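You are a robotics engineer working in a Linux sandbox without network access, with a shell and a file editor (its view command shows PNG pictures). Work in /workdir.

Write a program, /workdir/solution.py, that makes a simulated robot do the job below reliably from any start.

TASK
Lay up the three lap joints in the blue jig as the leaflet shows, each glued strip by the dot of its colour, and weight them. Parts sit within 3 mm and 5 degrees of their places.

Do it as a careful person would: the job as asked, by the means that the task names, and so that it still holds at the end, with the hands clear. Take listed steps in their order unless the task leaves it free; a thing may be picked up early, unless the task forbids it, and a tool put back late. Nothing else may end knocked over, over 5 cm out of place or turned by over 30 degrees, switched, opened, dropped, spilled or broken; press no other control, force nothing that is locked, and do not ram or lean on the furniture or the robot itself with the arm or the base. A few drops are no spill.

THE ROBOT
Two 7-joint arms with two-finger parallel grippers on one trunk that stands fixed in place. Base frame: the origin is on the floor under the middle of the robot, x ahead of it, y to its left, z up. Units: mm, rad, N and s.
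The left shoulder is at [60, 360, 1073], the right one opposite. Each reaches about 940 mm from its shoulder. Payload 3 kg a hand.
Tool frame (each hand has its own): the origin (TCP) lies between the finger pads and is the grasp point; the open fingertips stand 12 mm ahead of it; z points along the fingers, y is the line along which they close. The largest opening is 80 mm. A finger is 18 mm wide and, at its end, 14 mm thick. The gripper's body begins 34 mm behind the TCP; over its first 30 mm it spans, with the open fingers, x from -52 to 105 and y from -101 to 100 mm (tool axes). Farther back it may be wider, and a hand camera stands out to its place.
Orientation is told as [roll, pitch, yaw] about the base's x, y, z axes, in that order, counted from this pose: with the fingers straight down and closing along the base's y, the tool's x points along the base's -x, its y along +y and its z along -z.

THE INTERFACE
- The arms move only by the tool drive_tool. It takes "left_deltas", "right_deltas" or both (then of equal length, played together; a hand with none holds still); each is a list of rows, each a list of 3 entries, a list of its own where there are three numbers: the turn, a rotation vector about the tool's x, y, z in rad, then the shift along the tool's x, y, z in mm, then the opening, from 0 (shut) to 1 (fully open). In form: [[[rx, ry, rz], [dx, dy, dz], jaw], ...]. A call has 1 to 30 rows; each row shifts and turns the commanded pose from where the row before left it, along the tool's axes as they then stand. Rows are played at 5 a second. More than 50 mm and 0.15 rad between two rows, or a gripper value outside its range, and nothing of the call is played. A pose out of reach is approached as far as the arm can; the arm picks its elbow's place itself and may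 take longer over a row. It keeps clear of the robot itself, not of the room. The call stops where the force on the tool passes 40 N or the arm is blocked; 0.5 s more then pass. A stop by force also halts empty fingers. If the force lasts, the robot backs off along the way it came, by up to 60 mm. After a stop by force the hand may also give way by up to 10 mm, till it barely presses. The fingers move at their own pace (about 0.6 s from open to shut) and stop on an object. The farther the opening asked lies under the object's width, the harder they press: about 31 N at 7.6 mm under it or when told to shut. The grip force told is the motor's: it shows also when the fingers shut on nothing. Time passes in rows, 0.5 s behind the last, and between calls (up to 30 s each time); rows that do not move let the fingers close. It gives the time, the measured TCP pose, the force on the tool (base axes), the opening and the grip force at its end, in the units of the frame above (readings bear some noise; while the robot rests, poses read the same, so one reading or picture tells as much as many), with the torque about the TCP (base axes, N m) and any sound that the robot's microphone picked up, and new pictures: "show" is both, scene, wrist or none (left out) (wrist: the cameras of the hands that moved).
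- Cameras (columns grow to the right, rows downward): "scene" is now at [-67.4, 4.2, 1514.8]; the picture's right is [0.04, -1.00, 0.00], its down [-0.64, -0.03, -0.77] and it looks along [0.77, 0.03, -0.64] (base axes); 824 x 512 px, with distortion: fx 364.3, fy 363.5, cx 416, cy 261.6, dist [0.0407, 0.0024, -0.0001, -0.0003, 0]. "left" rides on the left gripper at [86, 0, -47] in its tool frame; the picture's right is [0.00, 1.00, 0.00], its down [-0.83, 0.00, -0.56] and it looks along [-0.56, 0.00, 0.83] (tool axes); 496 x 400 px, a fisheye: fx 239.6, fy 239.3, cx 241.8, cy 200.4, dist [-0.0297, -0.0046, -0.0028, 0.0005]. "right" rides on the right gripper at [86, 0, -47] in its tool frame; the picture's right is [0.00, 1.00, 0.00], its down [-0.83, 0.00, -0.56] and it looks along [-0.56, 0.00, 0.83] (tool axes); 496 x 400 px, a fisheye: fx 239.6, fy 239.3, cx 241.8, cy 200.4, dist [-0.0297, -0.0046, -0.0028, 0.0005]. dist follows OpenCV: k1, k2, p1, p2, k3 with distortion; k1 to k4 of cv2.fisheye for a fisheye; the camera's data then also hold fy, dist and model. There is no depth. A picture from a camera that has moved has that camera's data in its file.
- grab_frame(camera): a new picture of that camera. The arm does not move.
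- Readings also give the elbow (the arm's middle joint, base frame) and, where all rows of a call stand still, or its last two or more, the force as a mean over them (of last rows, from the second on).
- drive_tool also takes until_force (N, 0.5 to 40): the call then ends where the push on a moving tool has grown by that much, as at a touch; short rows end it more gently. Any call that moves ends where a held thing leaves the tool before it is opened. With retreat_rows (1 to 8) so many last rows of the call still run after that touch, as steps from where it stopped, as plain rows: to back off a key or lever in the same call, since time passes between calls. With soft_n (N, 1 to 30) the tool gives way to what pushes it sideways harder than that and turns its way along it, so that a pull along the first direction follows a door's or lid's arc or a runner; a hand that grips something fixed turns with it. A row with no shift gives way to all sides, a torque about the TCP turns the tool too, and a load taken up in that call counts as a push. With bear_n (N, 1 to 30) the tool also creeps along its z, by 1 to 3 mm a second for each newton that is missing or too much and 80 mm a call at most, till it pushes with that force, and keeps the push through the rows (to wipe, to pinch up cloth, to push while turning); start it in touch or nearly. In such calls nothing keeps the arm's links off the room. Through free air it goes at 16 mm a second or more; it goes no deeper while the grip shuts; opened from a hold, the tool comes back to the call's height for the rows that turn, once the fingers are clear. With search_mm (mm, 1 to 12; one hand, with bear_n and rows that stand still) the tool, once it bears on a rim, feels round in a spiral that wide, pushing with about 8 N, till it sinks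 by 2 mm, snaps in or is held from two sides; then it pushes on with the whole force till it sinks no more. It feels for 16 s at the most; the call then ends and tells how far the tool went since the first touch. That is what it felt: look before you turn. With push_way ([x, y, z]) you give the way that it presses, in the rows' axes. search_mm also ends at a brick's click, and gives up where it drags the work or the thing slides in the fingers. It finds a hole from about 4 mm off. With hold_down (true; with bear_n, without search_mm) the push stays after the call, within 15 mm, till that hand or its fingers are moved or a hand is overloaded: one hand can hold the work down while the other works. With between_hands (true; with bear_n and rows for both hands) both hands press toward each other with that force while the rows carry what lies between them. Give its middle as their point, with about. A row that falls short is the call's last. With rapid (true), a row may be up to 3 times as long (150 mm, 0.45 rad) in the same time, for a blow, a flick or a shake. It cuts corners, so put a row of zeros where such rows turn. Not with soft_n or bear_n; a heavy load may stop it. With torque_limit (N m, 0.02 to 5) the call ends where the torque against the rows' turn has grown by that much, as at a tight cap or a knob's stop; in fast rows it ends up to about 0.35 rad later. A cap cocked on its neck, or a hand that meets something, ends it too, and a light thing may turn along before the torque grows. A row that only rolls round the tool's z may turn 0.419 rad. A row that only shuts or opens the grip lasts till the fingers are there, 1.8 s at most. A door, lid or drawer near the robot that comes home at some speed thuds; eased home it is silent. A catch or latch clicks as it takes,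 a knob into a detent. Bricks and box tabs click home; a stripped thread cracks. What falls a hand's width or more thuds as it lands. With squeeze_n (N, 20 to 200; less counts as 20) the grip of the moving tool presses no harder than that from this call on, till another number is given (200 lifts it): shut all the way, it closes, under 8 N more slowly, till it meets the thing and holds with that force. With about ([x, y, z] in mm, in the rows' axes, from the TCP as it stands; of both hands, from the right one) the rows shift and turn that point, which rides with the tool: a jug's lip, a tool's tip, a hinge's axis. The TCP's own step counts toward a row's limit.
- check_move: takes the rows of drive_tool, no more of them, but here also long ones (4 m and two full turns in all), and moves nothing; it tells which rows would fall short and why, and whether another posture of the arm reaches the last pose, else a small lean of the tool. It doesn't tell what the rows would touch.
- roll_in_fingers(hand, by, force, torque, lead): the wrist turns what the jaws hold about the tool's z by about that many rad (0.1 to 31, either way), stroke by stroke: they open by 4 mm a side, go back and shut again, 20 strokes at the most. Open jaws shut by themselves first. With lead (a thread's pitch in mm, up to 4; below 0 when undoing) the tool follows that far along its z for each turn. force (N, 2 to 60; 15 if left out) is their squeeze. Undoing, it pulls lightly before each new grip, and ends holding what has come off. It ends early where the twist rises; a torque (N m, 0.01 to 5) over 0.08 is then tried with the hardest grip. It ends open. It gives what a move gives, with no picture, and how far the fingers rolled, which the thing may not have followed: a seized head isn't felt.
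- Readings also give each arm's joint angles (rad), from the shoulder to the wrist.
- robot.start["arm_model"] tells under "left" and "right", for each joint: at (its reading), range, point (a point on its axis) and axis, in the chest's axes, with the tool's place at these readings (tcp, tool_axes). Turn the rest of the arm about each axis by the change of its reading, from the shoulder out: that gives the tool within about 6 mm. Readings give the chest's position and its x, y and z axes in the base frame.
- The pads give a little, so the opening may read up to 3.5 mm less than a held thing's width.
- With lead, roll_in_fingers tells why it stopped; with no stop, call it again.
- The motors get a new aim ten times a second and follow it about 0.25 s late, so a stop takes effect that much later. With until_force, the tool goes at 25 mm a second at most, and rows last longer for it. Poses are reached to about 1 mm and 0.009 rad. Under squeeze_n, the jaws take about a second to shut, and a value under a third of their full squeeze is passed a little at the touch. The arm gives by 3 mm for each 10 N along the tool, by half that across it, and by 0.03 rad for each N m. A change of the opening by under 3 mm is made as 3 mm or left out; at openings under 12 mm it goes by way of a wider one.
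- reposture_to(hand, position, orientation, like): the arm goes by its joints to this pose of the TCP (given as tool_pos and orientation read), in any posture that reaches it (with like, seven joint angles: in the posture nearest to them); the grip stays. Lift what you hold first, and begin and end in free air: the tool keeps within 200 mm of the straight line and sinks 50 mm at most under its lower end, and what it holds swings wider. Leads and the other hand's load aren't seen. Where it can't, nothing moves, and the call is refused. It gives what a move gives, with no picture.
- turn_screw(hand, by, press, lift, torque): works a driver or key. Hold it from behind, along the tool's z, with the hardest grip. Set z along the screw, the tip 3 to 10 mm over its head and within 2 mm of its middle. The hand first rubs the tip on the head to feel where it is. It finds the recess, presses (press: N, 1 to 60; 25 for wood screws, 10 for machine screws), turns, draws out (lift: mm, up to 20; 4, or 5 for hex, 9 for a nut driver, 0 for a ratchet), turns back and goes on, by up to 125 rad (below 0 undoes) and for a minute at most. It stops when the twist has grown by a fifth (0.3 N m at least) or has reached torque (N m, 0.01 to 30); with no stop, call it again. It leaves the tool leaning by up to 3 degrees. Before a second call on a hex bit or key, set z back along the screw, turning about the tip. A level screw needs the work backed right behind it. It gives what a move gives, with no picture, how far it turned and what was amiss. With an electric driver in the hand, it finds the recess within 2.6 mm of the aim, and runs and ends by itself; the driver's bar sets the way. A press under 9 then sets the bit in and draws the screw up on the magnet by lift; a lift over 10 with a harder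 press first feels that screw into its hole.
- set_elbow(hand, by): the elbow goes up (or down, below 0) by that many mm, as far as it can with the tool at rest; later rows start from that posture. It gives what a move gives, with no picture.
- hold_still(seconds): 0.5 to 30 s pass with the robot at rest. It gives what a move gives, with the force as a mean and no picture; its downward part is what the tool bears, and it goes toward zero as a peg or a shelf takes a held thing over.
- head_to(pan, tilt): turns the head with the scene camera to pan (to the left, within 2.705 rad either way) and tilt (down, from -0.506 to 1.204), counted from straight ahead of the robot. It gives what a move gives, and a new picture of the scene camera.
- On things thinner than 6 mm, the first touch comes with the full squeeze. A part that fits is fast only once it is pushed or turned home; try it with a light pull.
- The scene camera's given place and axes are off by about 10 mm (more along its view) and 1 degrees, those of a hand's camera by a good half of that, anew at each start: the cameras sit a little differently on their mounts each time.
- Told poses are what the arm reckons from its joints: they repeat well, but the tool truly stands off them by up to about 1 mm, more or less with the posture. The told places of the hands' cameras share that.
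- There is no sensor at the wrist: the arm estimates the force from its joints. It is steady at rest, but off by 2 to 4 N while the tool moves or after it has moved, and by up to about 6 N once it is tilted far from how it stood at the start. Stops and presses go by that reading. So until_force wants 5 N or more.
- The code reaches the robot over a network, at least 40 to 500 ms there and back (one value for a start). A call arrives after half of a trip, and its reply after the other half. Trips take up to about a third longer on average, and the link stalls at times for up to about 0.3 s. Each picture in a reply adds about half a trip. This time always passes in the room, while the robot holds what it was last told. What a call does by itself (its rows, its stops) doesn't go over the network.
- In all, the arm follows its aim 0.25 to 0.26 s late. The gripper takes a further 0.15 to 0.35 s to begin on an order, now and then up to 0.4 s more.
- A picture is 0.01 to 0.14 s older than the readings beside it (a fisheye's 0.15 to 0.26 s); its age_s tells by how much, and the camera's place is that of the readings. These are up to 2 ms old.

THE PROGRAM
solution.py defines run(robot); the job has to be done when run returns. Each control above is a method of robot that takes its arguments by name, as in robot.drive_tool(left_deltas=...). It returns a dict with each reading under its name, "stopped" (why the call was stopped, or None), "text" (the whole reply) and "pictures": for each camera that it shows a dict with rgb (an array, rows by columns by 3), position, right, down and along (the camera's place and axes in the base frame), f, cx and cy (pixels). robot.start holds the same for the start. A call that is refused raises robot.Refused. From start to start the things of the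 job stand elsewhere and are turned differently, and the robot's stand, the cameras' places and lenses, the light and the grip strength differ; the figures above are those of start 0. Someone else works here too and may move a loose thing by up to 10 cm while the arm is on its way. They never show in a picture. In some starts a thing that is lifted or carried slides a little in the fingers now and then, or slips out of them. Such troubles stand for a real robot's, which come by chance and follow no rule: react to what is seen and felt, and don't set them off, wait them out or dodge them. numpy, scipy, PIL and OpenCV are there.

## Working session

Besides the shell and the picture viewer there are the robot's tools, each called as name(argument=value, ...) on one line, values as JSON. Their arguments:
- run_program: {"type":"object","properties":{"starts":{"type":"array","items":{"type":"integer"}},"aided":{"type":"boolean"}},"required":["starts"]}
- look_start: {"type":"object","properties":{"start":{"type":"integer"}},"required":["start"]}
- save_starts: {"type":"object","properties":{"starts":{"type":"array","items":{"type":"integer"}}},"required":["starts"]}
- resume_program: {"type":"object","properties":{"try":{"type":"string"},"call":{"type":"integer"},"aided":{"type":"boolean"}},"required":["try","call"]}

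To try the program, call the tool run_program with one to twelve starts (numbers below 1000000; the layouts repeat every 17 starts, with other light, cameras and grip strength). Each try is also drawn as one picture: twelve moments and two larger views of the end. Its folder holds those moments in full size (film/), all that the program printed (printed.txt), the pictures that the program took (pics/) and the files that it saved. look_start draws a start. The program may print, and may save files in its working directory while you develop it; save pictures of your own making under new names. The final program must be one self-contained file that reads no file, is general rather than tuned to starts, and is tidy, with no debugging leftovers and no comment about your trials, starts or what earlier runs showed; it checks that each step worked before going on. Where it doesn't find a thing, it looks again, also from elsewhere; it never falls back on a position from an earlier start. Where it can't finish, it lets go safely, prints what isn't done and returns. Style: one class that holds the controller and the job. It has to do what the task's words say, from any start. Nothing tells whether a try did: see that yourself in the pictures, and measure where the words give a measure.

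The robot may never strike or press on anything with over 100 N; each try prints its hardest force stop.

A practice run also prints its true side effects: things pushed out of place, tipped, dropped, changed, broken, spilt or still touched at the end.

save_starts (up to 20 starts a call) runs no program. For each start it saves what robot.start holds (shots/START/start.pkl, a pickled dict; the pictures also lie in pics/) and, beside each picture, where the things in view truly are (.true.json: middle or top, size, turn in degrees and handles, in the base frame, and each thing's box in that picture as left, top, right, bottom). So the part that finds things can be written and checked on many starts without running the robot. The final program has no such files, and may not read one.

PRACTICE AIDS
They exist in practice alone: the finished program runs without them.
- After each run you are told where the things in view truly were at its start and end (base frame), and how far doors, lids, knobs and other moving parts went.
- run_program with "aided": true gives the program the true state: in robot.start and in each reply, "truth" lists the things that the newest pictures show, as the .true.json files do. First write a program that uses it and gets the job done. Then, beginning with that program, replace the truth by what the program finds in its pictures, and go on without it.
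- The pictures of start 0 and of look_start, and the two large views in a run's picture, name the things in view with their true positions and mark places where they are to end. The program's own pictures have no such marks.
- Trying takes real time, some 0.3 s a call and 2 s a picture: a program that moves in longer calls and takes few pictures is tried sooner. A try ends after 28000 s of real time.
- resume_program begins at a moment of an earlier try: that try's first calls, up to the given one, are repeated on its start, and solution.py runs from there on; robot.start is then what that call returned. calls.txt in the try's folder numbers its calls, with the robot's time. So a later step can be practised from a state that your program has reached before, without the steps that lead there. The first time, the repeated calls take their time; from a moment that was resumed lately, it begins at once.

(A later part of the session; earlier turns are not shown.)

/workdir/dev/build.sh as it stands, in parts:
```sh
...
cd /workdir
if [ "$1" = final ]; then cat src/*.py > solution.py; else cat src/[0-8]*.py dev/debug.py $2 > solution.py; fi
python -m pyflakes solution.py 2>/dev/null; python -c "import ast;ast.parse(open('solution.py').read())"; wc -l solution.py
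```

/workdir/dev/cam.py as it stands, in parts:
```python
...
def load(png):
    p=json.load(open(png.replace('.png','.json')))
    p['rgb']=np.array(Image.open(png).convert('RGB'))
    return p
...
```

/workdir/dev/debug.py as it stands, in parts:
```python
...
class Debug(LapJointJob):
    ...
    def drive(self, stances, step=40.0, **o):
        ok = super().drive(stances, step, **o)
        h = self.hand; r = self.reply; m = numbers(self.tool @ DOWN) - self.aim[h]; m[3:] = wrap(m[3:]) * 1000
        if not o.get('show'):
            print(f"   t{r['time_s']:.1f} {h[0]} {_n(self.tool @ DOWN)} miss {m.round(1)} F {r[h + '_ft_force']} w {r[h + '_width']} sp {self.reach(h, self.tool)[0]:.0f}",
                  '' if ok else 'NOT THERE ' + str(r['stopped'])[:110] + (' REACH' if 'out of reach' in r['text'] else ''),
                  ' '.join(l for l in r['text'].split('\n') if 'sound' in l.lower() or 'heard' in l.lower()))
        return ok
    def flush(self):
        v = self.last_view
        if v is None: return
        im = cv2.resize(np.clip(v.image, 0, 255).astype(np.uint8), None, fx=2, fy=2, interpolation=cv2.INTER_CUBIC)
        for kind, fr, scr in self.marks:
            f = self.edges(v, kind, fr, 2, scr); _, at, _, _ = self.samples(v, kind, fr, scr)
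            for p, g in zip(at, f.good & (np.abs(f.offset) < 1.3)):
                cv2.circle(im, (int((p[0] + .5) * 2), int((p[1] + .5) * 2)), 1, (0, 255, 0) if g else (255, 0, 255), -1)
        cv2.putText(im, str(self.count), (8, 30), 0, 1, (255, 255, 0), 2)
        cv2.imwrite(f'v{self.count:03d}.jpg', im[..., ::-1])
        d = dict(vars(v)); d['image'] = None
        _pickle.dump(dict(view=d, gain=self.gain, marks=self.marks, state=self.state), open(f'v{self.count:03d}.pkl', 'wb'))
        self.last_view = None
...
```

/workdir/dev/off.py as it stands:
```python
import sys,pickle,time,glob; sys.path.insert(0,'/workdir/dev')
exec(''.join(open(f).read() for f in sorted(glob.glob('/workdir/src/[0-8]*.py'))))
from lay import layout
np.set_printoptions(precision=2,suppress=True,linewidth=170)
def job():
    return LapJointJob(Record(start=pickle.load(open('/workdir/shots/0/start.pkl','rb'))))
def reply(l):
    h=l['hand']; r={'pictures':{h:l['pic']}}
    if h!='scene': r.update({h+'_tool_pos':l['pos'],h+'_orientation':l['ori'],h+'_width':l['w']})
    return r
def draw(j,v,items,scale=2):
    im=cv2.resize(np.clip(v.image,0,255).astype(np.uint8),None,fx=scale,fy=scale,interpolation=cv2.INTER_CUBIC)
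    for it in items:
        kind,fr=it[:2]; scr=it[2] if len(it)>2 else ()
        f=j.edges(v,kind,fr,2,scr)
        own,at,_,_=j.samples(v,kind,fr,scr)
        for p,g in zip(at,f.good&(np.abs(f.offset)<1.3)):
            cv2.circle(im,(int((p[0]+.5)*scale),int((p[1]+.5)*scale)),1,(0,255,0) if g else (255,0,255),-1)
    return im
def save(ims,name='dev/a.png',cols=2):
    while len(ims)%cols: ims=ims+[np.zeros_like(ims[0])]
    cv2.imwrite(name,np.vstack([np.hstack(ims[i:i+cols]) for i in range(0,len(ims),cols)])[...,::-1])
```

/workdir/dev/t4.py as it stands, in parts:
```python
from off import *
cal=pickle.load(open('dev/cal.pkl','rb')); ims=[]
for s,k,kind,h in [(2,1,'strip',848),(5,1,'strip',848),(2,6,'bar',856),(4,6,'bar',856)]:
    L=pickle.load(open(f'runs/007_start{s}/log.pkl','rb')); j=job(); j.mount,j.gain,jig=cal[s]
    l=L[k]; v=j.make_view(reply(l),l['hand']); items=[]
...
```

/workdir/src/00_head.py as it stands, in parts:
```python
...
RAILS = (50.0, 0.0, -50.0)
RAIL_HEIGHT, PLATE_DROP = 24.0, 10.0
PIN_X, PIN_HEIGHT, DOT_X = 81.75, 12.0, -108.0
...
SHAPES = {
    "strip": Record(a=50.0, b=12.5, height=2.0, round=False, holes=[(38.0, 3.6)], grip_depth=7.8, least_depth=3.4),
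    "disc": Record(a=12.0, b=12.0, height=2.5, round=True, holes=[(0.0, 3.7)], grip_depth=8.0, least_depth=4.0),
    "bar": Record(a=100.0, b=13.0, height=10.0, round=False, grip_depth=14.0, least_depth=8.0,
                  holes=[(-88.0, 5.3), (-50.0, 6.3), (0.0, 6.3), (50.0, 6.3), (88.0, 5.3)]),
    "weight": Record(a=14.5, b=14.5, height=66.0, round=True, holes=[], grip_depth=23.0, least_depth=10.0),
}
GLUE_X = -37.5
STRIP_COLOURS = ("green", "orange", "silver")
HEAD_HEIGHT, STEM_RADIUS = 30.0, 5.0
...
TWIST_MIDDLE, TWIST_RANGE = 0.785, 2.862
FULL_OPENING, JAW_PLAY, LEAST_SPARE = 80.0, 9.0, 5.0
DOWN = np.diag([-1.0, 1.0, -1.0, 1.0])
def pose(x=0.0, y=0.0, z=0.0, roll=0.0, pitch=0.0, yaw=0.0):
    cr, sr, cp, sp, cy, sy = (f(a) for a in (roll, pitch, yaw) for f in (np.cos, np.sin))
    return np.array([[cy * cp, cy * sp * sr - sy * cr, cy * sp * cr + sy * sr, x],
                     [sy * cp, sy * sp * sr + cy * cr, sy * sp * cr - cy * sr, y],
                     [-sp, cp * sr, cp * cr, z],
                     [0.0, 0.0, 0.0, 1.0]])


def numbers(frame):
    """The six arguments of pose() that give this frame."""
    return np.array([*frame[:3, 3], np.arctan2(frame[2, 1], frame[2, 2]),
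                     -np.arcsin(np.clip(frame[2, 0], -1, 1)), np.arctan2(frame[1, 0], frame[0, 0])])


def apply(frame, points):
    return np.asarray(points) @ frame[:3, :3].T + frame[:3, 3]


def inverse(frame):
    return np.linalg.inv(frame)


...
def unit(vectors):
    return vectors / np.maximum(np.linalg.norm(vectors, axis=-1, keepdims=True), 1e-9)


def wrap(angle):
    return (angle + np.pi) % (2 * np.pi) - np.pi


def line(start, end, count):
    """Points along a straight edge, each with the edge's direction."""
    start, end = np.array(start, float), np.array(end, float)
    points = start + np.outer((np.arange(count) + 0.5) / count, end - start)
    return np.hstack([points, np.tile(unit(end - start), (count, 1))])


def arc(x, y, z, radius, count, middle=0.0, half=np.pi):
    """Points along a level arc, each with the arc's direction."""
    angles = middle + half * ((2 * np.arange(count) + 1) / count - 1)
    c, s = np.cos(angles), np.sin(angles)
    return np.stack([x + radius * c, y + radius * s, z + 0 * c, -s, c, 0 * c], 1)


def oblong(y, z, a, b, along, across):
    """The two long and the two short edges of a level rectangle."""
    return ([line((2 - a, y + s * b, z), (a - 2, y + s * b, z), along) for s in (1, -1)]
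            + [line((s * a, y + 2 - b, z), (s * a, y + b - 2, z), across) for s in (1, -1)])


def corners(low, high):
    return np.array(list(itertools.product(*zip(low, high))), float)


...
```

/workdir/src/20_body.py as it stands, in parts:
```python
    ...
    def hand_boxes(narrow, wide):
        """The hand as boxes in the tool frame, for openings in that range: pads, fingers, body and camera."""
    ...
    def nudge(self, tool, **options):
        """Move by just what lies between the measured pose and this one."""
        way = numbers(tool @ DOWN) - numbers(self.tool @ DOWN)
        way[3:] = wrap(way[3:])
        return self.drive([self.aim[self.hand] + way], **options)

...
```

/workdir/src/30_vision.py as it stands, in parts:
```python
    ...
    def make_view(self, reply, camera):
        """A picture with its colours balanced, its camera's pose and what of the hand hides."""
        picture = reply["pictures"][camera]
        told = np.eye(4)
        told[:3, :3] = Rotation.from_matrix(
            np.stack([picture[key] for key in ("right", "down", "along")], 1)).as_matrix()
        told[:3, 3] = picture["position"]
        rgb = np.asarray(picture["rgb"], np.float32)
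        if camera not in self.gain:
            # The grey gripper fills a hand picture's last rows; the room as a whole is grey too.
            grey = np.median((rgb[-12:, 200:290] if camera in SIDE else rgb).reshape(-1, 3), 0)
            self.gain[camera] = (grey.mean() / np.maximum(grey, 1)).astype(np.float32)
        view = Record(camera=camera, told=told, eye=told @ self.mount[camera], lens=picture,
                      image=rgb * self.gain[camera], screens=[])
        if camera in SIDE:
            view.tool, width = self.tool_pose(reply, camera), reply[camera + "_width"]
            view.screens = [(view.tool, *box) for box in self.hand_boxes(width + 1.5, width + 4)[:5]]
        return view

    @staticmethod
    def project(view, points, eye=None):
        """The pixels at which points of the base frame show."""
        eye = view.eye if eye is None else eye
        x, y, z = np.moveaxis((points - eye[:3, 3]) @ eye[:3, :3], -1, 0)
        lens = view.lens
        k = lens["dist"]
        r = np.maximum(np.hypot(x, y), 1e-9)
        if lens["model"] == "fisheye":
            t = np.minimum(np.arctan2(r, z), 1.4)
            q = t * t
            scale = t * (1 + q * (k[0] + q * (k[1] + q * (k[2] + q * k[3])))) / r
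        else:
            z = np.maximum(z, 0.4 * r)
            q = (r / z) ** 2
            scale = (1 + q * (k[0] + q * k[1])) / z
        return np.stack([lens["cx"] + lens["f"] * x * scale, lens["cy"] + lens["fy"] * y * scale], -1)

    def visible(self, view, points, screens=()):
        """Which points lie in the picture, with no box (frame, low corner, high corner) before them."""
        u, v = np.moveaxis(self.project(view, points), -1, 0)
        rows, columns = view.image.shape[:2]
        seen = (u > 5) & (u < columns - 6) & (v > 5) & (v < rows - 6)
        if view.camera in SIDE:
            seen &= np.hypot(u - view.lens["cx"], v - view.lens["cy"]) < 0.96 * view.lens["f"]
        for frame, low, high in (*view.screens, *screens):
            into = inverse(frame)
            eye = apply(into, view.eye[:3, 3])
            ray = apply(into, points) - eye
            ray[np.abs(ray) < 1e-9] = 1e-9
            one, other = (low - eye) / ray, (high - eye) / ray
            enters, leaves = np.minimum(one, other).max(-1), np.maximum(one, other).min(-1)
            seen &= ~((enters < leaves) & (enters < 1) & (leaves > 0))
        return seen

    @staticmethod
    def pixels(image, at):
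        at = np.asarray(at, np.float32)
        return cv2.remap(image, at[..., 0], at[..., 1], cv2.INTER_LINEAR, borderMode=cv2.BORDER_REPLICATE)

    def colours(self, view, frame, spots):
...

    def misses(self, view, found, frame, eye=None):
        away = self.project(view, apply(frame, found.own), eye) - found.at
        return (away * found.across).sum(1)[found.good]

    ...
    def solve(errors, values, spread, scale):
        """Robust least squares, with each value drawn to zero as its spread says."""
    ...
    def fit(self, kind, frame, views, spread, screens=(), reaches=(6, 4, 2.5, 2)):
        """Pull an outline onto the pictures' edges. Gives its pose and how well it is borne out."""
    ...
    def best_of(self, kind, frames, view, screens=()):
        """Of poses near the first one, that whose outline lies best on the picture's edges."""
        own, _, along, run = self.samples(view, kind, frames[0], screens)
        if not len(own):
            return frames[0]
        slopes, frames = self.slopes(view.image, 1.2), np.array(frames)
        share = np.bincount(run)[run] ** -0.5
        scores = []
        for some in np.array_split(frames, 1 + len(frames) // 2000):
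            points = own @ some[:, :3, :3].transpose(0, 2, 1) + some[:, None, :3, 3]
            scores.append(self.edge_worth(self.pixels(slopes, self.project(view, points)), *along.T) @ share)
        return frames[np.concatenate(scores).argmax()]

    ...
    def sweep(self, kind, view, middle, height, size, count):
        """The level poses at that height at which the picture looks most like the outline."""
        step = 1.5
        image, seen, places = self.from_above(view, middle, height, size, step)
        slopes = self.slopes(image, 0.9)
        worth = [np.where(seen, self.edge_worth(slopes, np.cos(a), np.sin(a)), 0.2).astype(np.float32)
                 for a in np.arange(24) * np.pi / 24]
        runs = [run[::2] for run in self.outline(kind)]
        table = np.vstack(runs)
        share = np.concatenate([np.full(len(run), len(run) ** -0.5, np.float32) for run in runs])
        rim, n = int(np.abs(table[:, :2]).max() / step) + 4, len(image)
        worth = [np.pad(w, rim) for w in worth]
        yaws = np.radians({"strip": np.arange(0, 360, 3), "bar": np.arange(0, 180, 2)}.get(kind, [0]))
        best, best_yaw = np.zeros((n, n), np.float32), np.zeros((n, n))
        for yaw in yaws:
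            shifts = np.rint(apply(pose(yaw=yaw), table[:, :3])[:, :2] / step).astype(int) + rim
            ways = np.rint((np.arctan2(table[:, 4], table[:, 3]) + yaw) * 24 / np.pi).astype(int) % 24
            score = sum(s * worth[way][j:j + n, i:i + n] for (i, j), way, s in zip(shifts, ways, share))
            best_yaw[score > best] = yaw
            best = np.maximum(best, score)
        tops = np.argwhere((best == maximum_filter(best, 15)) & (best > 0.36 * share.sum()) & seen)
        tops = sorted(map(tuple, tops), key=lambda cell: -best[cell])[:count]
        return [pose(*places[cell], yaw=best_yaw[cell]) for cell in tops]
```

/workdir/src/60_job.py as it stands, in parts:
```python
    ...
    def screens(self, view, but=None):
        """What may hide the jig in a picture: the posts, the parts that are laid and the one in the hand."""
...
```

```bash
cd /workdir && python - <<'E'
s=open('src/00_head.py').read()
a=s.index('def line(start'); b=s.index('def corners(')
s=s[:a]+'''def line(start, end, count):
    """Points along a straight edge, each with the edge's direction."""
    start, end = np.array(start, float), np.array(end, float)
    points = start + np.outer((np.arange(count) + 0.5) / count, end - start)
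    return np.hstack([points, np.tile(unit(end - start), (count, 1))])


def arc(x, y, z, radius, count, middle=0.0, half=np.pi):
    """Points along a level arc, each with the arc's direction: anticlockwise, unless half is negative."""
    angles = middle + half * ((2 * np.arange(count) + 1) / count - 1)
    c, s, way = np.cos(angles), np.sin(angles), np.sign(half)
    return np.stack([x + radius * c, y + radius * s, z + 0 * c, -way * s, way * c, 0 * c], 1)


def oblong(y, z, a, b, along, across):
    """The two long and the two short edges of a level rectangle, running anticlockwise."""
    return ([line((s * (a - 2), y + s * b, z), (s * (2 - a), y + s * b, z), along) for s in (1, -1)]
            + [line((s * a, y + s * (2 - b), z), (s * a, y + s * (b - 2), z), across) for s in (1, -1)])


'''+s[b:]
s=s.replace('GLUE_X = -37.5\n','GLUE_X, GLUE_HEIGHT = -37.5, 0.8\n')
s=s.replace('FULL_OPENING, JAW_PLAY','AIM_STEPS = np.array([1.0, 1.0, 1.0, *np.radians([0.5, 0.5, 0.5])])\nFULL_OPENING, JAW_PLAY')
open('src/00_head.py','w').write(s)

s=open('src/30_vision.py').read()
a=s.index('    @staticmethod\n    def outline('); b=s.index('    def misses(')
s=s[:a]+'''    @staticmethod
    def outline(kind, eye=(0.0, 0.0, 1e6)):
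        """A thing's edges as seen from eye, in its own frame: runs of points, each with the height of its side."""
        if kind == "jig":
            return ([(run, PLATE_DROP) for y in RAILS for run in oblong(y, 0, 96, 8, 24, 4)]
                    + [(arc(DOT_X, y, -PLATE_DROP, 8, 14), 0) for y in RAILS]
                    + [(run, 0) for run in oblong(0, -PLATE_DROP, 119.6, 99.5, 16, 16)])
        if kind in ("weight", "whole weight"):
            radius, facing = SHAPES["weight"].a, np.arctan2(eye[1], eye[0])
            runs = [arc(0, 0, -0.5, radius - 0.3, 28)]
            trunks = [(radius, -2, 2 - HEAD_HEIGHT, 0.5 - HEAD_HEIGHT, radius - 0.3)]
            if kind == "whole weight":
                trunks.append((STEM_RADIUS, -HEAD_HEIGHT - 15, -62, -65.5, STEM_RADIUS - 1.2))
            for r, top, bottom, rim, rim_radius in trunks:
                if np.hypot(eye[0], eye[1]) > 2 * radius:
                    half = np.arccos(r / np.hypot(eye[0], eye[1]))
                    for angle in (facing - half, facing + half):
                        x, y = r * np.cos(angle), r * np.sin(angle)
                        runs.append(line((x, y, top), (x, y, bottom), 10))
                    runs.append(arc(0, 0, rim, rim_radius, int(r), facing, 0.8 * half))
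            return [(run, 0) for run in runs]
        shape = SHAPES[kind]
        rim = [arc(0, 0, 0, shape.a, 36)] if shape.round else oblong(0, 0, shape.a, shape.b, 24, 8)
        return [(run, shape.height) for run in rim + [arc(x, 0, 0, r, 14, half=-np.pi) for x, r in shape.holes]]

    def samples(self, view, kind, frame, screens, lower=False):
        """The outline's points: own places, pixels, directions in the picture, run numbers, and which are in view.

        With lower, they lie on the lower edges of the sides that face the camera, or on top of a strip's glue.
        """
        eye = apply(inverse(frame), view.eye[:3, 3])
        runs = self.outline(kind, eye)
        table = np.vstack([points for points, _ in runs])
        run = np.repeat(np.arange(len(runs)), [len(points) for points, _ in runs])
        own, way = table[:, :3], table[:, 3:]
        if lower:
            facing = np.cross(eye - own, way)[:, 2] > 0
            glue = (own[:, 0] < GLUE_X) & (kind == "strip")
            own[:, 2] += np.where(facing, -np.array([height for _, height in runs])[run], GLUE_HEIGHT * glue)
        at = self.project(view, apply(frame, own))
        along = unit(self.project(view, apply(frame, own + 0.2 * way)) - at)
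        return own, at, along, run, self.visible(view, apply(frame, own), screens)

    def edges(self, view, kind, frame, reach, screens=()):
        """For each point of the outline in view, the clearest edge within reach pixels across it."""
        own, at, along, run, seen = (np.concatenate(pair) for pair in zip(
            *(self.samples(view, kind, frame, screens, lower) for lower in (False, True))))
        across = along @ np.array([[0.0, 1.0], [-1.0, 0.0]])
        steps = np.arange(-reach - 3, reach + 3.1, 0.5)
        lines = at[:, None] + steps[:, None] * across[:, None]
        profile = np.mean([self.pixels(view.image, lines + k * along[:, None]) for k in (-1, 0, 1)], 0)
        slope = 2 * np.linalg.norm(gaussian_filter1d(profile, 1.6, axis=1, order=1, mode="nearest"), axis=2)
        worth = (np.where(slope == maximum_filter(slope, (1, 3)), slope, 0) / (1 + (steps / reach) ** 2))[:, 6:-6]
        best = worth.argmax(1) + 6
        before, top, after = (slope[np.arange(len(own)), best + k] for k in (-1, 0, 1))
        offset = steps[best] + 0.25 * np.clip((before - after) / (before - 2 * top + after - 1e-6), -1, 1)
        good = (top > 5) & (top >= before) & (top >= after)
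        # Of a side's upper and lower edge, the clearer one counts.
        count = len(own) // 2
        pick = np.arange(count) + count * (worth.max(1) * seen).reshape(2, count).argmax(0)
        pick = pick[seen[:count]]
        return Record(own=own[pick], at=(at + offset[:, None] * across)[pick], across=across[pick],
                      offset=offset[pick], good=good[pick], run=run[pick])

'''+s[b:]
s=s.replace('''        own, _, along, run = self.samples(view, kind, frames[0], screens)
        if not len(own):
            return frames[0]
''','''        own, _, along, run, seen = self.samples(view, kind, frames[0], screens)
        if not seen.any():
            return frames[0]
        own, along, run = own[seen], along[seen], run[seen]
''')
s=s.replace("runs = [run[::2] for run in self.outline(kind)]","runs = [run[::2] for run, _ in self.outline(kind)]")
s=s.replace("self.hand_boxes(width + 1.5, width + 4)[:5]","self.hand_boxes(width - 1, width + 4)[:5]")
open('src/30_vision.py','w').write(s)

s=open('src/20_body.py').read()
s=s.replace('''        """Move by just what lies between the measured pose and this one."""
        way = numbers(tool @ DOWN) - numbers(self.tool @ DOWN)
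        way[3:] = wrap(way[3:])
        return self.drive([self.aim[self.hand] + way], **options)''','''        """Move by what lies between the measured pose and this one, in the whole steps that the arm makes."""
        way = numbers(tool @ DOWN) - numbers(self.tool @ DOWN)
        way[3:] = wrap(way[3:])
        return self.drive([self.aim[self.hand] + AIM_STEPS * np.rint(way / AIM_STEPS)], **options)''')
open('src/20_body.py','w').write(s)
for f in ('dev/off.py','dev/debug.py'):
    s=open(f).read()
    s=s.replace("own,at,_,_=j.samples(v,kind,fr,scr)","at=j.project(v,apply(fr,f.own))").replace("_, at, _, _ = self.samples(v, kind, fr, scr)","at = self.project(v, apply(fr, f.own))")
    open(f,'w').write(s)
E
cat >> dev/off.py <<'E'
def loadv(run,k):
    d=pickle.load(open(f'/workdir/runs/{run}/v{k:03d}.pkl','rb')); j=job(); vars(j).update(pickle.loads(d['state']))
    v=Record(**d['view']); v.image=np.asarray(v.lens['rgb'],np.float32)*d['gain'][v.camera]
    return j,v,d['marks']
def N(f):
    v=numbers(f); return '[%.2f %.2f %.2f | %.1f %.1f %.1f]'%(*v[:3],*np.degrees(v[3:]))
E
cat > dev/t6.py <<'E'
from off import *
ims=[]
for k in range(13,81):
    j,v,M=loadv('008_start7',k)
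    if len(M)>2 or not M: continue
    w=v.screens[0][1][1]*2-1.5; v.screens=[(v.tool,*b) for b in j.hand_boxes(w-1,w+4)[:5]]
    it=[]; s=''
    for kind,fr,scr in M:
        if kind=='jig': f=j.fit(kind,fr,[v],np.array([1.5, 1.5, 0.7, 0.004, 0.004, 0.008]),scr,(4,2.5,2)); s+=f' jig {N(f.pose)[:22]} {f.support:.2f}'
        else:
            f=j.fit(kind,fr,[v],np.array([3,1,2,0.01,0.01,0.02]),scr)
            s+=f" {kind} {N(f.pose)} {f.support:.2f}"+(f" held {N(DOWN@inverse(v.tool)@f.pose)[:20]}" if j.load else '')
        it.append((kind,f.pose,scr))
    print(k,s)
    if k in (14,29,56,78,53,59): ims.append(draw(j,v,it,3)[375:1050,375:1125])
save(ims,cols=3)
E
python dev/t6.py
```

```text
13  strip [725.15 358.92 847.77 | 0.0 0.3 82.3] 1.00
14  strip [724.88 358.13 847.63 | -0.0 0.6 82.4] 0.97
17  strip [725.04 358.83 847.38 | 0.0 0.3 82.3] 1.00
18  strip [725.06 358.19 847.57 | -0.0 0.6 82.4] 0.98
21  strip [725.19 359.10 847.49 | -0.0 0.3 82.3] 1.00
22  strip [725.15 358.49 847.62 | 0.0 0.6 82.4] 0.96
25  strip [725.04 358.82 847.71 | 0.0 0.2 82.4] 1.00
26  strip [725.28 358.77 847.91 | -0.0 0.6 82.4] 0.96
27  strip [759.96 45.17 925.67 | -0.4 1.3 89.7] 0.75 held [13.22 -0.11 -3.29 | jig [709.82 0.35 854.23 |  1.00
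28  strip [761.24 44.78 875.98 | 0.2 -0.6 90.7] 0.89 held [13.41 0.09 -3.31 |  jig [710.04 0.21 854.38 |  0.92
29  strip [760.11 43.86 871.06 | -0.1 -0.1 89.8] 0.95 held [13.30 -0.03 -3.31 | jig [710.34 0.14 854.43 |  0.91
30  strip [759.06 44.43 872.10 | -0.2 -0.2 90.0] 0.94 held [13.92 0.18 -3.27 |  jig [710.22 0.01 854.65 |  0.89
31  strip [760.98 44.71 871.61 | 0.3 -0.2 90.6] 0.92 held [13.14 -0.06 -3.17 | jig [710.18 0.23 854.50 |  0.91
32  strip [759.84 43.79 871.21 | -0.1 0.3 90.5] 0.90 held [13.94 -0.13 -3.27 | jig [710.16 -0.04 854.44 | 0.88
33  jig [710.09 0.18 854.27 |  0.92 strip [759.97 43.51 855.82 | 0.1 0.8 90.5] 0.91
34  strip [667.60 367.19 848.06 | -0.0 0.3 82.4] 1.00
35  strip [667.59 366.38 848.03 | -0.0 0.5 82.4] 1.00
38  strip [667.75 367.16 848.26 | -0.0 0.3 82.5] 1.00
39  strip [667.86 366.47 847.85 | 0.0 0.5 82.4] 1.00
40  strip [711.31 42.05 924.07 | -0.7 1.4 89.9] 0.89 held [15.82 -0.25 -5.21 | jig [709.69 0.47 854.14 |  0.99
41  strip [710.61 43.79 875.50 | -0.1 -0.2 90.4] 1.00 held [15.22 -0.11 -4.88 | jig [710.34 0.45 854.45 |  0.90
42  strip [710.49 44.80 870.57 | -0.0 -0.2 90.4] 0.96 held [15.51 -0.04 -5.11 | jig [710.23 0.45 854.34 |  0.91
43  strip [709.40 43.80 871.22 | 0.3 0.2 90.1] 0.96 held [15.68 0.20 -4.63 |  jig [710.40 0.32 854.65 |  0.92
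44  strip [710.20 44.17 871.83 | 0.0 -0.2 90.0] 0.96 held [15.45 -0.01 -4.82 | jig [710.28 0.35 854.68 |  0.93
45  jig [710.22 0.39 854.51 |  0.90 strip [710.11 43.20 856.02 | 0.0 0.3 90.0] 0.94
46  strip [766.41 232.86 848.50 | 0.0 0.5 82.3] 0.96
47  strip [766.60 233.07 848.09 | -0.1 0.8 82.4] 0.93
48  strip [661.43 43.95 924.35 | -0.4 1.3 90.3] 0.89 held [15.04 -0.06 -4.28 | jig [710.05 0.53 854.34 |  1.00
49  strip [660.06 44.17 875.04 | 0.2 -0.0 90.3] 0.92 held [14.73 0.01 -4.54 |  jig [710.15 0.58 854.66 |  0.92
50  strip [660.35 44.11 871.37 | 0.2 -0.0 90.4] 0.93 held [14.90 0.31 -4.70 |  jig [710.47 0.48 854.39 |  0.92
51  jig [710.21 0.72 854.48 |  0.88 strip [660.21 44.12 856.19 | 0.1 0.7 90.2] 0.96
52  disc [682.15 -344.61 847.82 | 0.0 0.0 -0.1] 1.00
53  disc [681.38 -344.55 848.84 | 0.1 -0.1 -0.1] 1.00
54  disc [760.30 -79.41 925.54 | 0.5 -1.1 83.8] 1.00 held [-0.32 0.78 -3.95 |  jig [709.18 -0.52 854.44 | 0.99
55  disc [758.46 -84.88 877.59 | 0.3 -3.7 84.3] 0.57 held [-3.63 0.59 -2.35 |  jig [709.19 -0.63 854.84 | 0.92
56  disc [759.69 -82.32 872.38 | -0.0 -1.0 84.2] 0.57 held [-2.98 0.52 -2.84 |  jig [709.14 -0.66 854.71 | 0.85
57  disc [758.74 -82.99 872.57 | -0.0 -0.2 84.2] 0.57 held [-3.23 0.75 -3.01 |  jig [709.10 -0.69 854.72 | 0.85
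58  disc [759.37 -82.57 872.20 | 0.4 0.2 84.2] 0.57 held [-3.59 0.65 -3.04 |  jig [709.04 -0.77 854.71 | 0.82
59  jig [709.24 -0.61 854.53 | 0.96 disc [759.68 -80.40 856.46 | 0.3 0.2 84.1] 0.82
60  disc [690.98 -236.45 847.41 | 0.0 0.1 0.1] 1.00
61  disc [691.08 -236.44 847.86 | -0.1 -0.0 0.1] 1.00
62  disc [708.56 -81.92 924.67 | 0.1 -1.2 84.1] 0.96 held [0.63 0.50 -3.03 | - jig [709.03 -0.16 854.60 | 1.00
63  disc [709.31 -81.58 876.52 | -0.3 -0.3 84.6] 0.95 held [0.64 0.47 -3.36 | 0 jig [708.99 -0.21 854.50 | 0.85
64  disc [709.18 -81.95 871.28 | 0.4 0.2 84.1] 0.98 held [0.17 0.72 -3.42 | 0 jig [708.62 -0.62 854.39 | 0.81
65  disc [709.28 -79.98 871.14 | -0.0 -0.8 84.2] 1.00 held [0.87 0.34 -3.33 | 0 jig [708.98 -0.49 854.56 | 0.82
66  jig [709.15 -0.06 854.26 | 0.96 disc [709.67 -81.08 856.52 | 0.2 0.3 84.3] 0.89
67  disc [686.49 -290.12 848.07 | 0.0 0.0 0.1] 1.00
68  disc [686.84 -290.05 848.70 | 0.1 -0.0 0.1] 1.00
69  disc [659.97 -82.52 924.55 | -0.3 -0.9 90.3] 0.98 held [0.87 0.74 -5.28 | - jig [709.28 -0.16 854.43 | 0.95
70  disc [659.21 -82.79 875.79 | -0.3 -0.3 90.3] 0.96 held [1.18 0.58 -5.78 | - jig [709.11 -0.37 854.43 | 0.93
71  disc [659.88 -82.38 871.85 | 0.3 -0.1 90.3] 0.95 held [1.17 0.26 -5.50 | - jig [709.18 -0.46 854.69 | 0.87
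72  disc [659.73 -83.11 872.63 | -0.2 -0.2 90.3] 0.95 held [1.59 0.36 -5.90 | - jig [709.13 -0.36 854.56 | 0.92
73  disc [658.80 -81.73 871.62 | -0.2 -0.3 90.3] 0.96 held [1.90 0.48 -5.75 | - jig [709.17 -0.28 854.72 | 0.90
74  disc [659.86 -83.02 872.43 | -0.2 0.3 90.3] 0.95 held [1.65 0.53 -5.78 | - jig [709.19 -0.36 854.38 | 0.96
75  disc [659.64 -83.46 875.59 | -0.2 0.3 90.3] 0.96 held [1.61 0.45 -5.81 | - jig [709.18 -0.28 854.47 | 0.88
76  disc [659.51 -82.85 872.06 | -0.2 -0.3 90.3] 0.96 held [1.44 0.57 -5.94 | - jig [709.04 -0.41 854.35 | 0.90
77  disc [659.66 -82.61 875.61 | -0.2 -0.3 90.3] 0.96 held [1.87 0.43 -6.06 | - jig [709.22 -0.37 854.52 | 0.88
78  disc [659.83 -82.91 873.02 | -0.3 0.5 90.3] 0.96 held [1.56 0.25 -5.77 | - jig [709.25 -0.19 854.49 | 0.88
79  disc [659.86 -82.84 876.15 | -0.3 0.4 90.3] 0.95 held [1.52 0.42 -5.83 | - jig [709.15 -0.36 854.55 | 0.83
80  disc [659.21 -83.07 872.43 | 0.4 -0.3 90.3] 0.96 held [1.83 0.43 -5.93 | - jig [709.07 -0.37 854.58 | 0.92
```

View /workdir/dev/a.png

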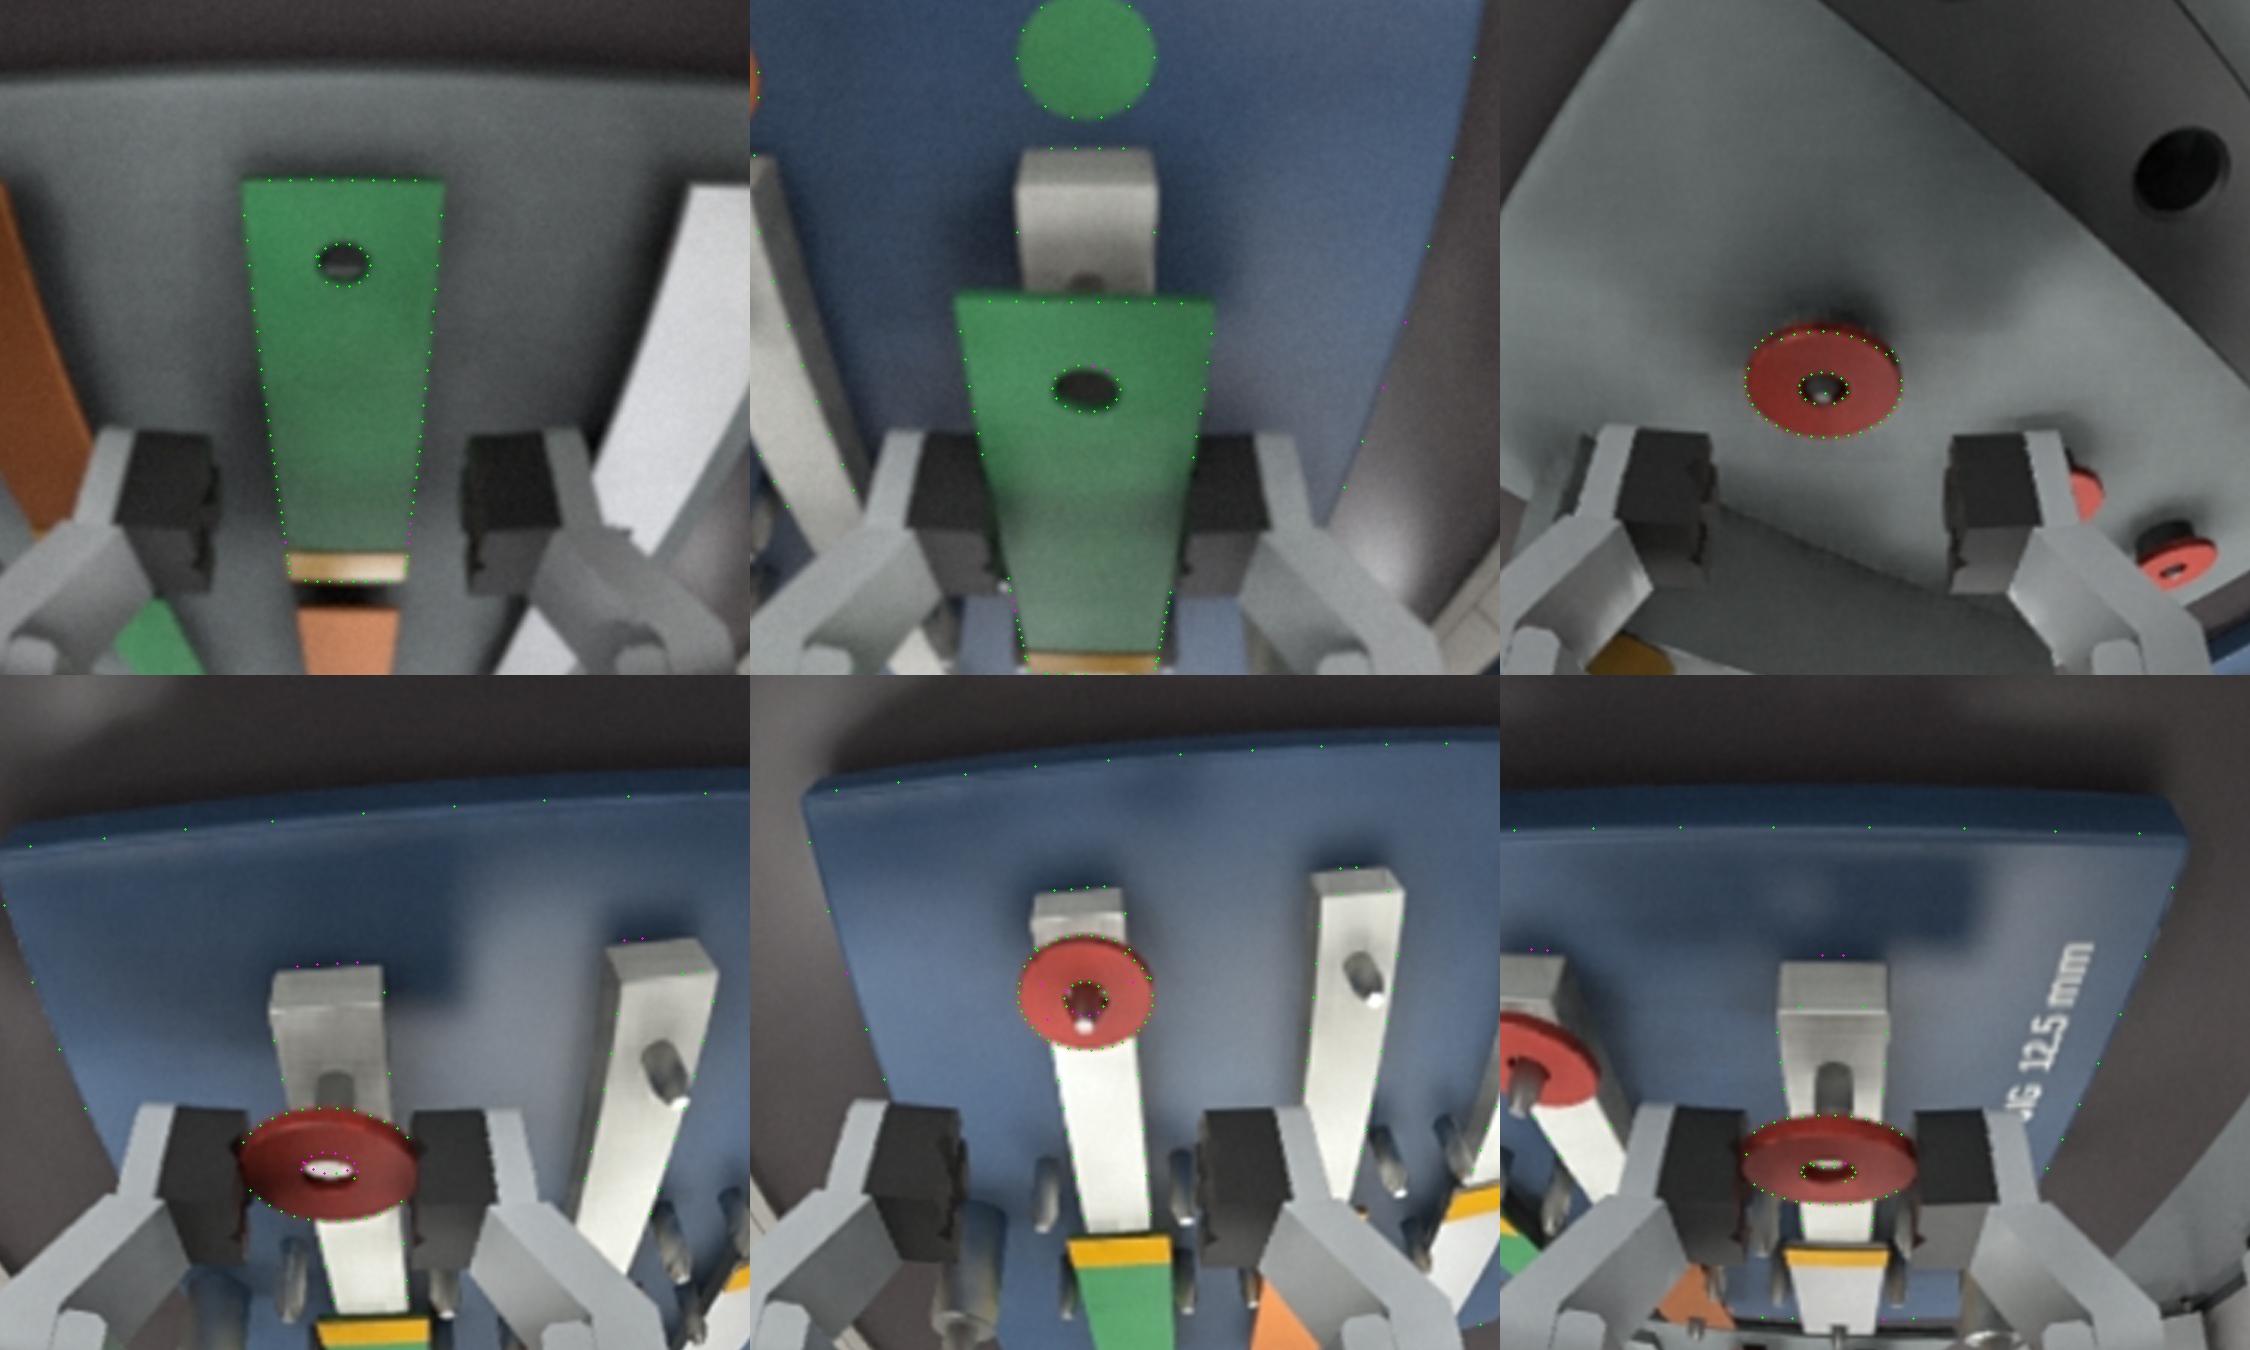

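```bash
cd /workdir && cat > dev/t7.py <<'E'
from off import *
from scipy.optimize import least_squares
from scipy.sparse import lil_matrix
cal=pickle.load(open('dev/cal.pkl','rb'))
names='La Wb D dotx dotz dotr Pa Pb Pz pinx pinr postr postz gx gy gr'.split()
P0=np.array([96,8,10,-108,-10,8,119.6,99.5,-10,81.75,3,8,26,22,16,2.5]); P=P0.copy()
def peg(x,y,r,z0,z1,eye,n=5):
    f=np.arctan2(eye[1]-y,eye[0]-x); h=np.pi/2-.03
    return np.vstack([arc(x,y,z0,r,n,f,1.0)]+[line((x+r*np.cos(f+s*h),y+r*np.sin(f+s*h),z0+1),(x+r*np.cos(f+s*h),y+r*np.sin(f+s*h),z1),3) for s in(1,-1)])
def outl(kind,eye=(0,0,1e6)):
    La,Wb,D,dx,dz,dr,Pa,Pb,Pz,px,pr,qr,qz,gx,gy,gr=P
    return ([(run,D) for y in RAILS for run in oblong(y,0,La,Wb,24,4)]+[(arc(dx,y,dz,dr,14),0) for y in RAILS]+[(run,0) for run in oblong(0,Pz,Pa,Pb,16,16)]
      +[(peg(s*px,y,pr,0,6,eye),0) for y in RAILS for s in (1,-1)]+[(peg(0,s*88,qr,-D,qz-2,eye,8),0) for s in(1,-1)]+[(arc(0,s*88,qz,qr,12),0) for s in(1,-1)])
V=[]
for s in [2,3,4,5,6,10,12,13,15,18]:
    L=pickle.load(open(f'runs/007_start{s}/log.pkl','rb')); j=job(); j.mount,j.gain,jig=cal[s]
    for l in L:
        if l['tag']=='jig':
            v=j.make_view(reply(l),l['hand']); V.append([v,j.fit('jig',jig,[v],np.array([3,3,3,.02,.02,.02])).pose,()])
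for k in (27,28,29,33,40,41,44,45,48,50,51,54,56,59,62,64,66,69,72,78):
    j,v,M=loadv('008_start7',k); V+=[[v,fr,scr] for kind,fr,scr in M if kind=='jig']
j=job(); j.outline=outl
def table(eye): return np.vstack([p for p,_ in outl('jig',eye)])
for it in range(2):
    obs=[]
    for v,fr,scr in V:
        f=j.edges(v,'jig',fr,2.5,scr); eye=apply(inverse(fr),v.eye[:3,3]); T=table(eye)
        g=f.good; d=np.linalg.norm(f.own[g][:,None,:2]-T[None,:,:2],axis=2)+1e-3*np.abs(f.own[g][:,None,2]-T[None,:,2]); idx=d.argmin(1)
        obs.append((idx,(f.own[g][:,2]-T[idx,2])<-1,f.at[g],f.across[g],eye,f.run[g]))
    def res1(i,x):
        v,fr,_=V[i]; idx,low,at,ac,eye,_=obs[i]; o=table(eye)[idx,:3].copy(); o[low,2]-=P[2]
        return ((j.project(v,apply(fr@pose(*x),o))-at)*ac).sum(1)
    X=np.zeros((len(V),6))
    for gn in range(5):
        H=np.eye(len(P))*1e-2; b=(P-P0)*1e-2; keep=[]
        for i in range(len(V)):
            r=res1(i,X[i]); w=1/(1+(r/.5)**2); Jx=np.stack([(res1(i,X[i]+e*1e-4)-r)*1e4 for e in np.eye(6)],1); Jp=[]
            for k in range(len(P)):
                P[k]+=1e-3; Jp.append((res1(i,X[i])-r)*1e3); P[k]-=1e-3
            Jp=np.stack(Jp,1); A=np.linalg.inv(Jx.T*w@Jx); C=Jx.T*w@Jp; gx=Jx.T*w@r
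            H+=Jp.T*w@Jp-C.T@A@C; b+=Jp.T*w@r-C.T@A@gx; keep.append((A,C,gx))
        dp=-np.linalg.solve(H,b); P+=dp
        for i,(A,C,gx) in enumerate(keep): X[i]-=A@(gx+C@dp)
    R=[res1(i,X[i]) for i in range(len(V))]
    for i in range(len(V)): V[i][1]=V[i][1]@pose(*X[i])
    print(dict(zip(names,P.round(2).tolist())))
for nm,sl in (('far',slice(0,80)),('near',slice(80,None))):
    r=np.concatenate(R[sl]); run=np.concatenate([o[5] for o in obs[sl]]); low=np.concatenate([o[1] for o in obs[sl]])
    for t,m in dict(long=(run<12)&(run%4<2)&~low,longlow=(run<12)&(run%4<2)&low,end=(run<12)&(run%4>=2)&~low,endlow=(run<12)&(run%4>=2)&low,dot=(run>=12)&(run<15),plate=(run>=15)&(run<19),pin=(run>=19)&(run<25),post=(run>=25)&(run<27),posttop=run>=27).items():
        print(nm,t,m.sum(),'med %.2f mad %.2f'%(np.median(r[m]),np.median(np.abs(r[m]))))
save([draw(j,V[i][0],[('jig',V[i][1],V[i][2])],3)[100:1000,250:1250] for i in (1,2,82,92)])
E
python dev/t7.py
```

```text
{'La': 96.2, 'Wb': 8.14, 'D': 9.45, 'dotx': -108.22, 'dotz': -9.31, 'dotr': 8.02, 'Pa': 119.6, 'Pb': 99.28, 'Pz': -10.43, 'pinx': 81.46, 'pinr': 2.58, 'postr': 7.88, 'postz': 25.67, 'gx': 22.0, 'gy': 16.0, 'gr': 2.5}
{'La': 96.22, 'Wb': 8.14, 'D': 9.42, 'dotx': -108.26, 'dotz': -9.29, 'dotr': 8.02, 'Pa': 119.62, 'Pb': 99.28, 'Pz': -10.45, 'pinx': 81.47, 'pinr': 2.58, 'postr': 7.88, 'postz': 25.64, 'gx': 22.0, 'gy': 16.0, 'gr': 2.5}
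far long 11107 med -0.03 mad 0.12
far longlow 320 med 0.20 mad 0.27
far end 1753 med -0.03 mad 0.10
far endlow 60 med 0.12 mad 0.13
far dot 3143 med 0.02 mad 0.19
far plate 4933 med 0.02 mad 0.19
far pin 5214 med 0.08 mad 0.23
far post 2164 med -0.03 mad 0.16
far posttop 1792 med -0.04 mad 0.40
near long 900 med 0.14 mad 0.18
near longlow 16 med 0.51 mad 0.67
near end 137 med -0.00 mad 0.17
near endlow 150 med 0.17 mad 0.19
near dot 462 med -0.06 mad 0.15
near plate 764 med -0.12 mad 0.21
near pin 639 med -0.00 mad 0.34
near post 20 med -0.18 mad 0.27
near posttop 74 med 0.17 mad 0.56
```

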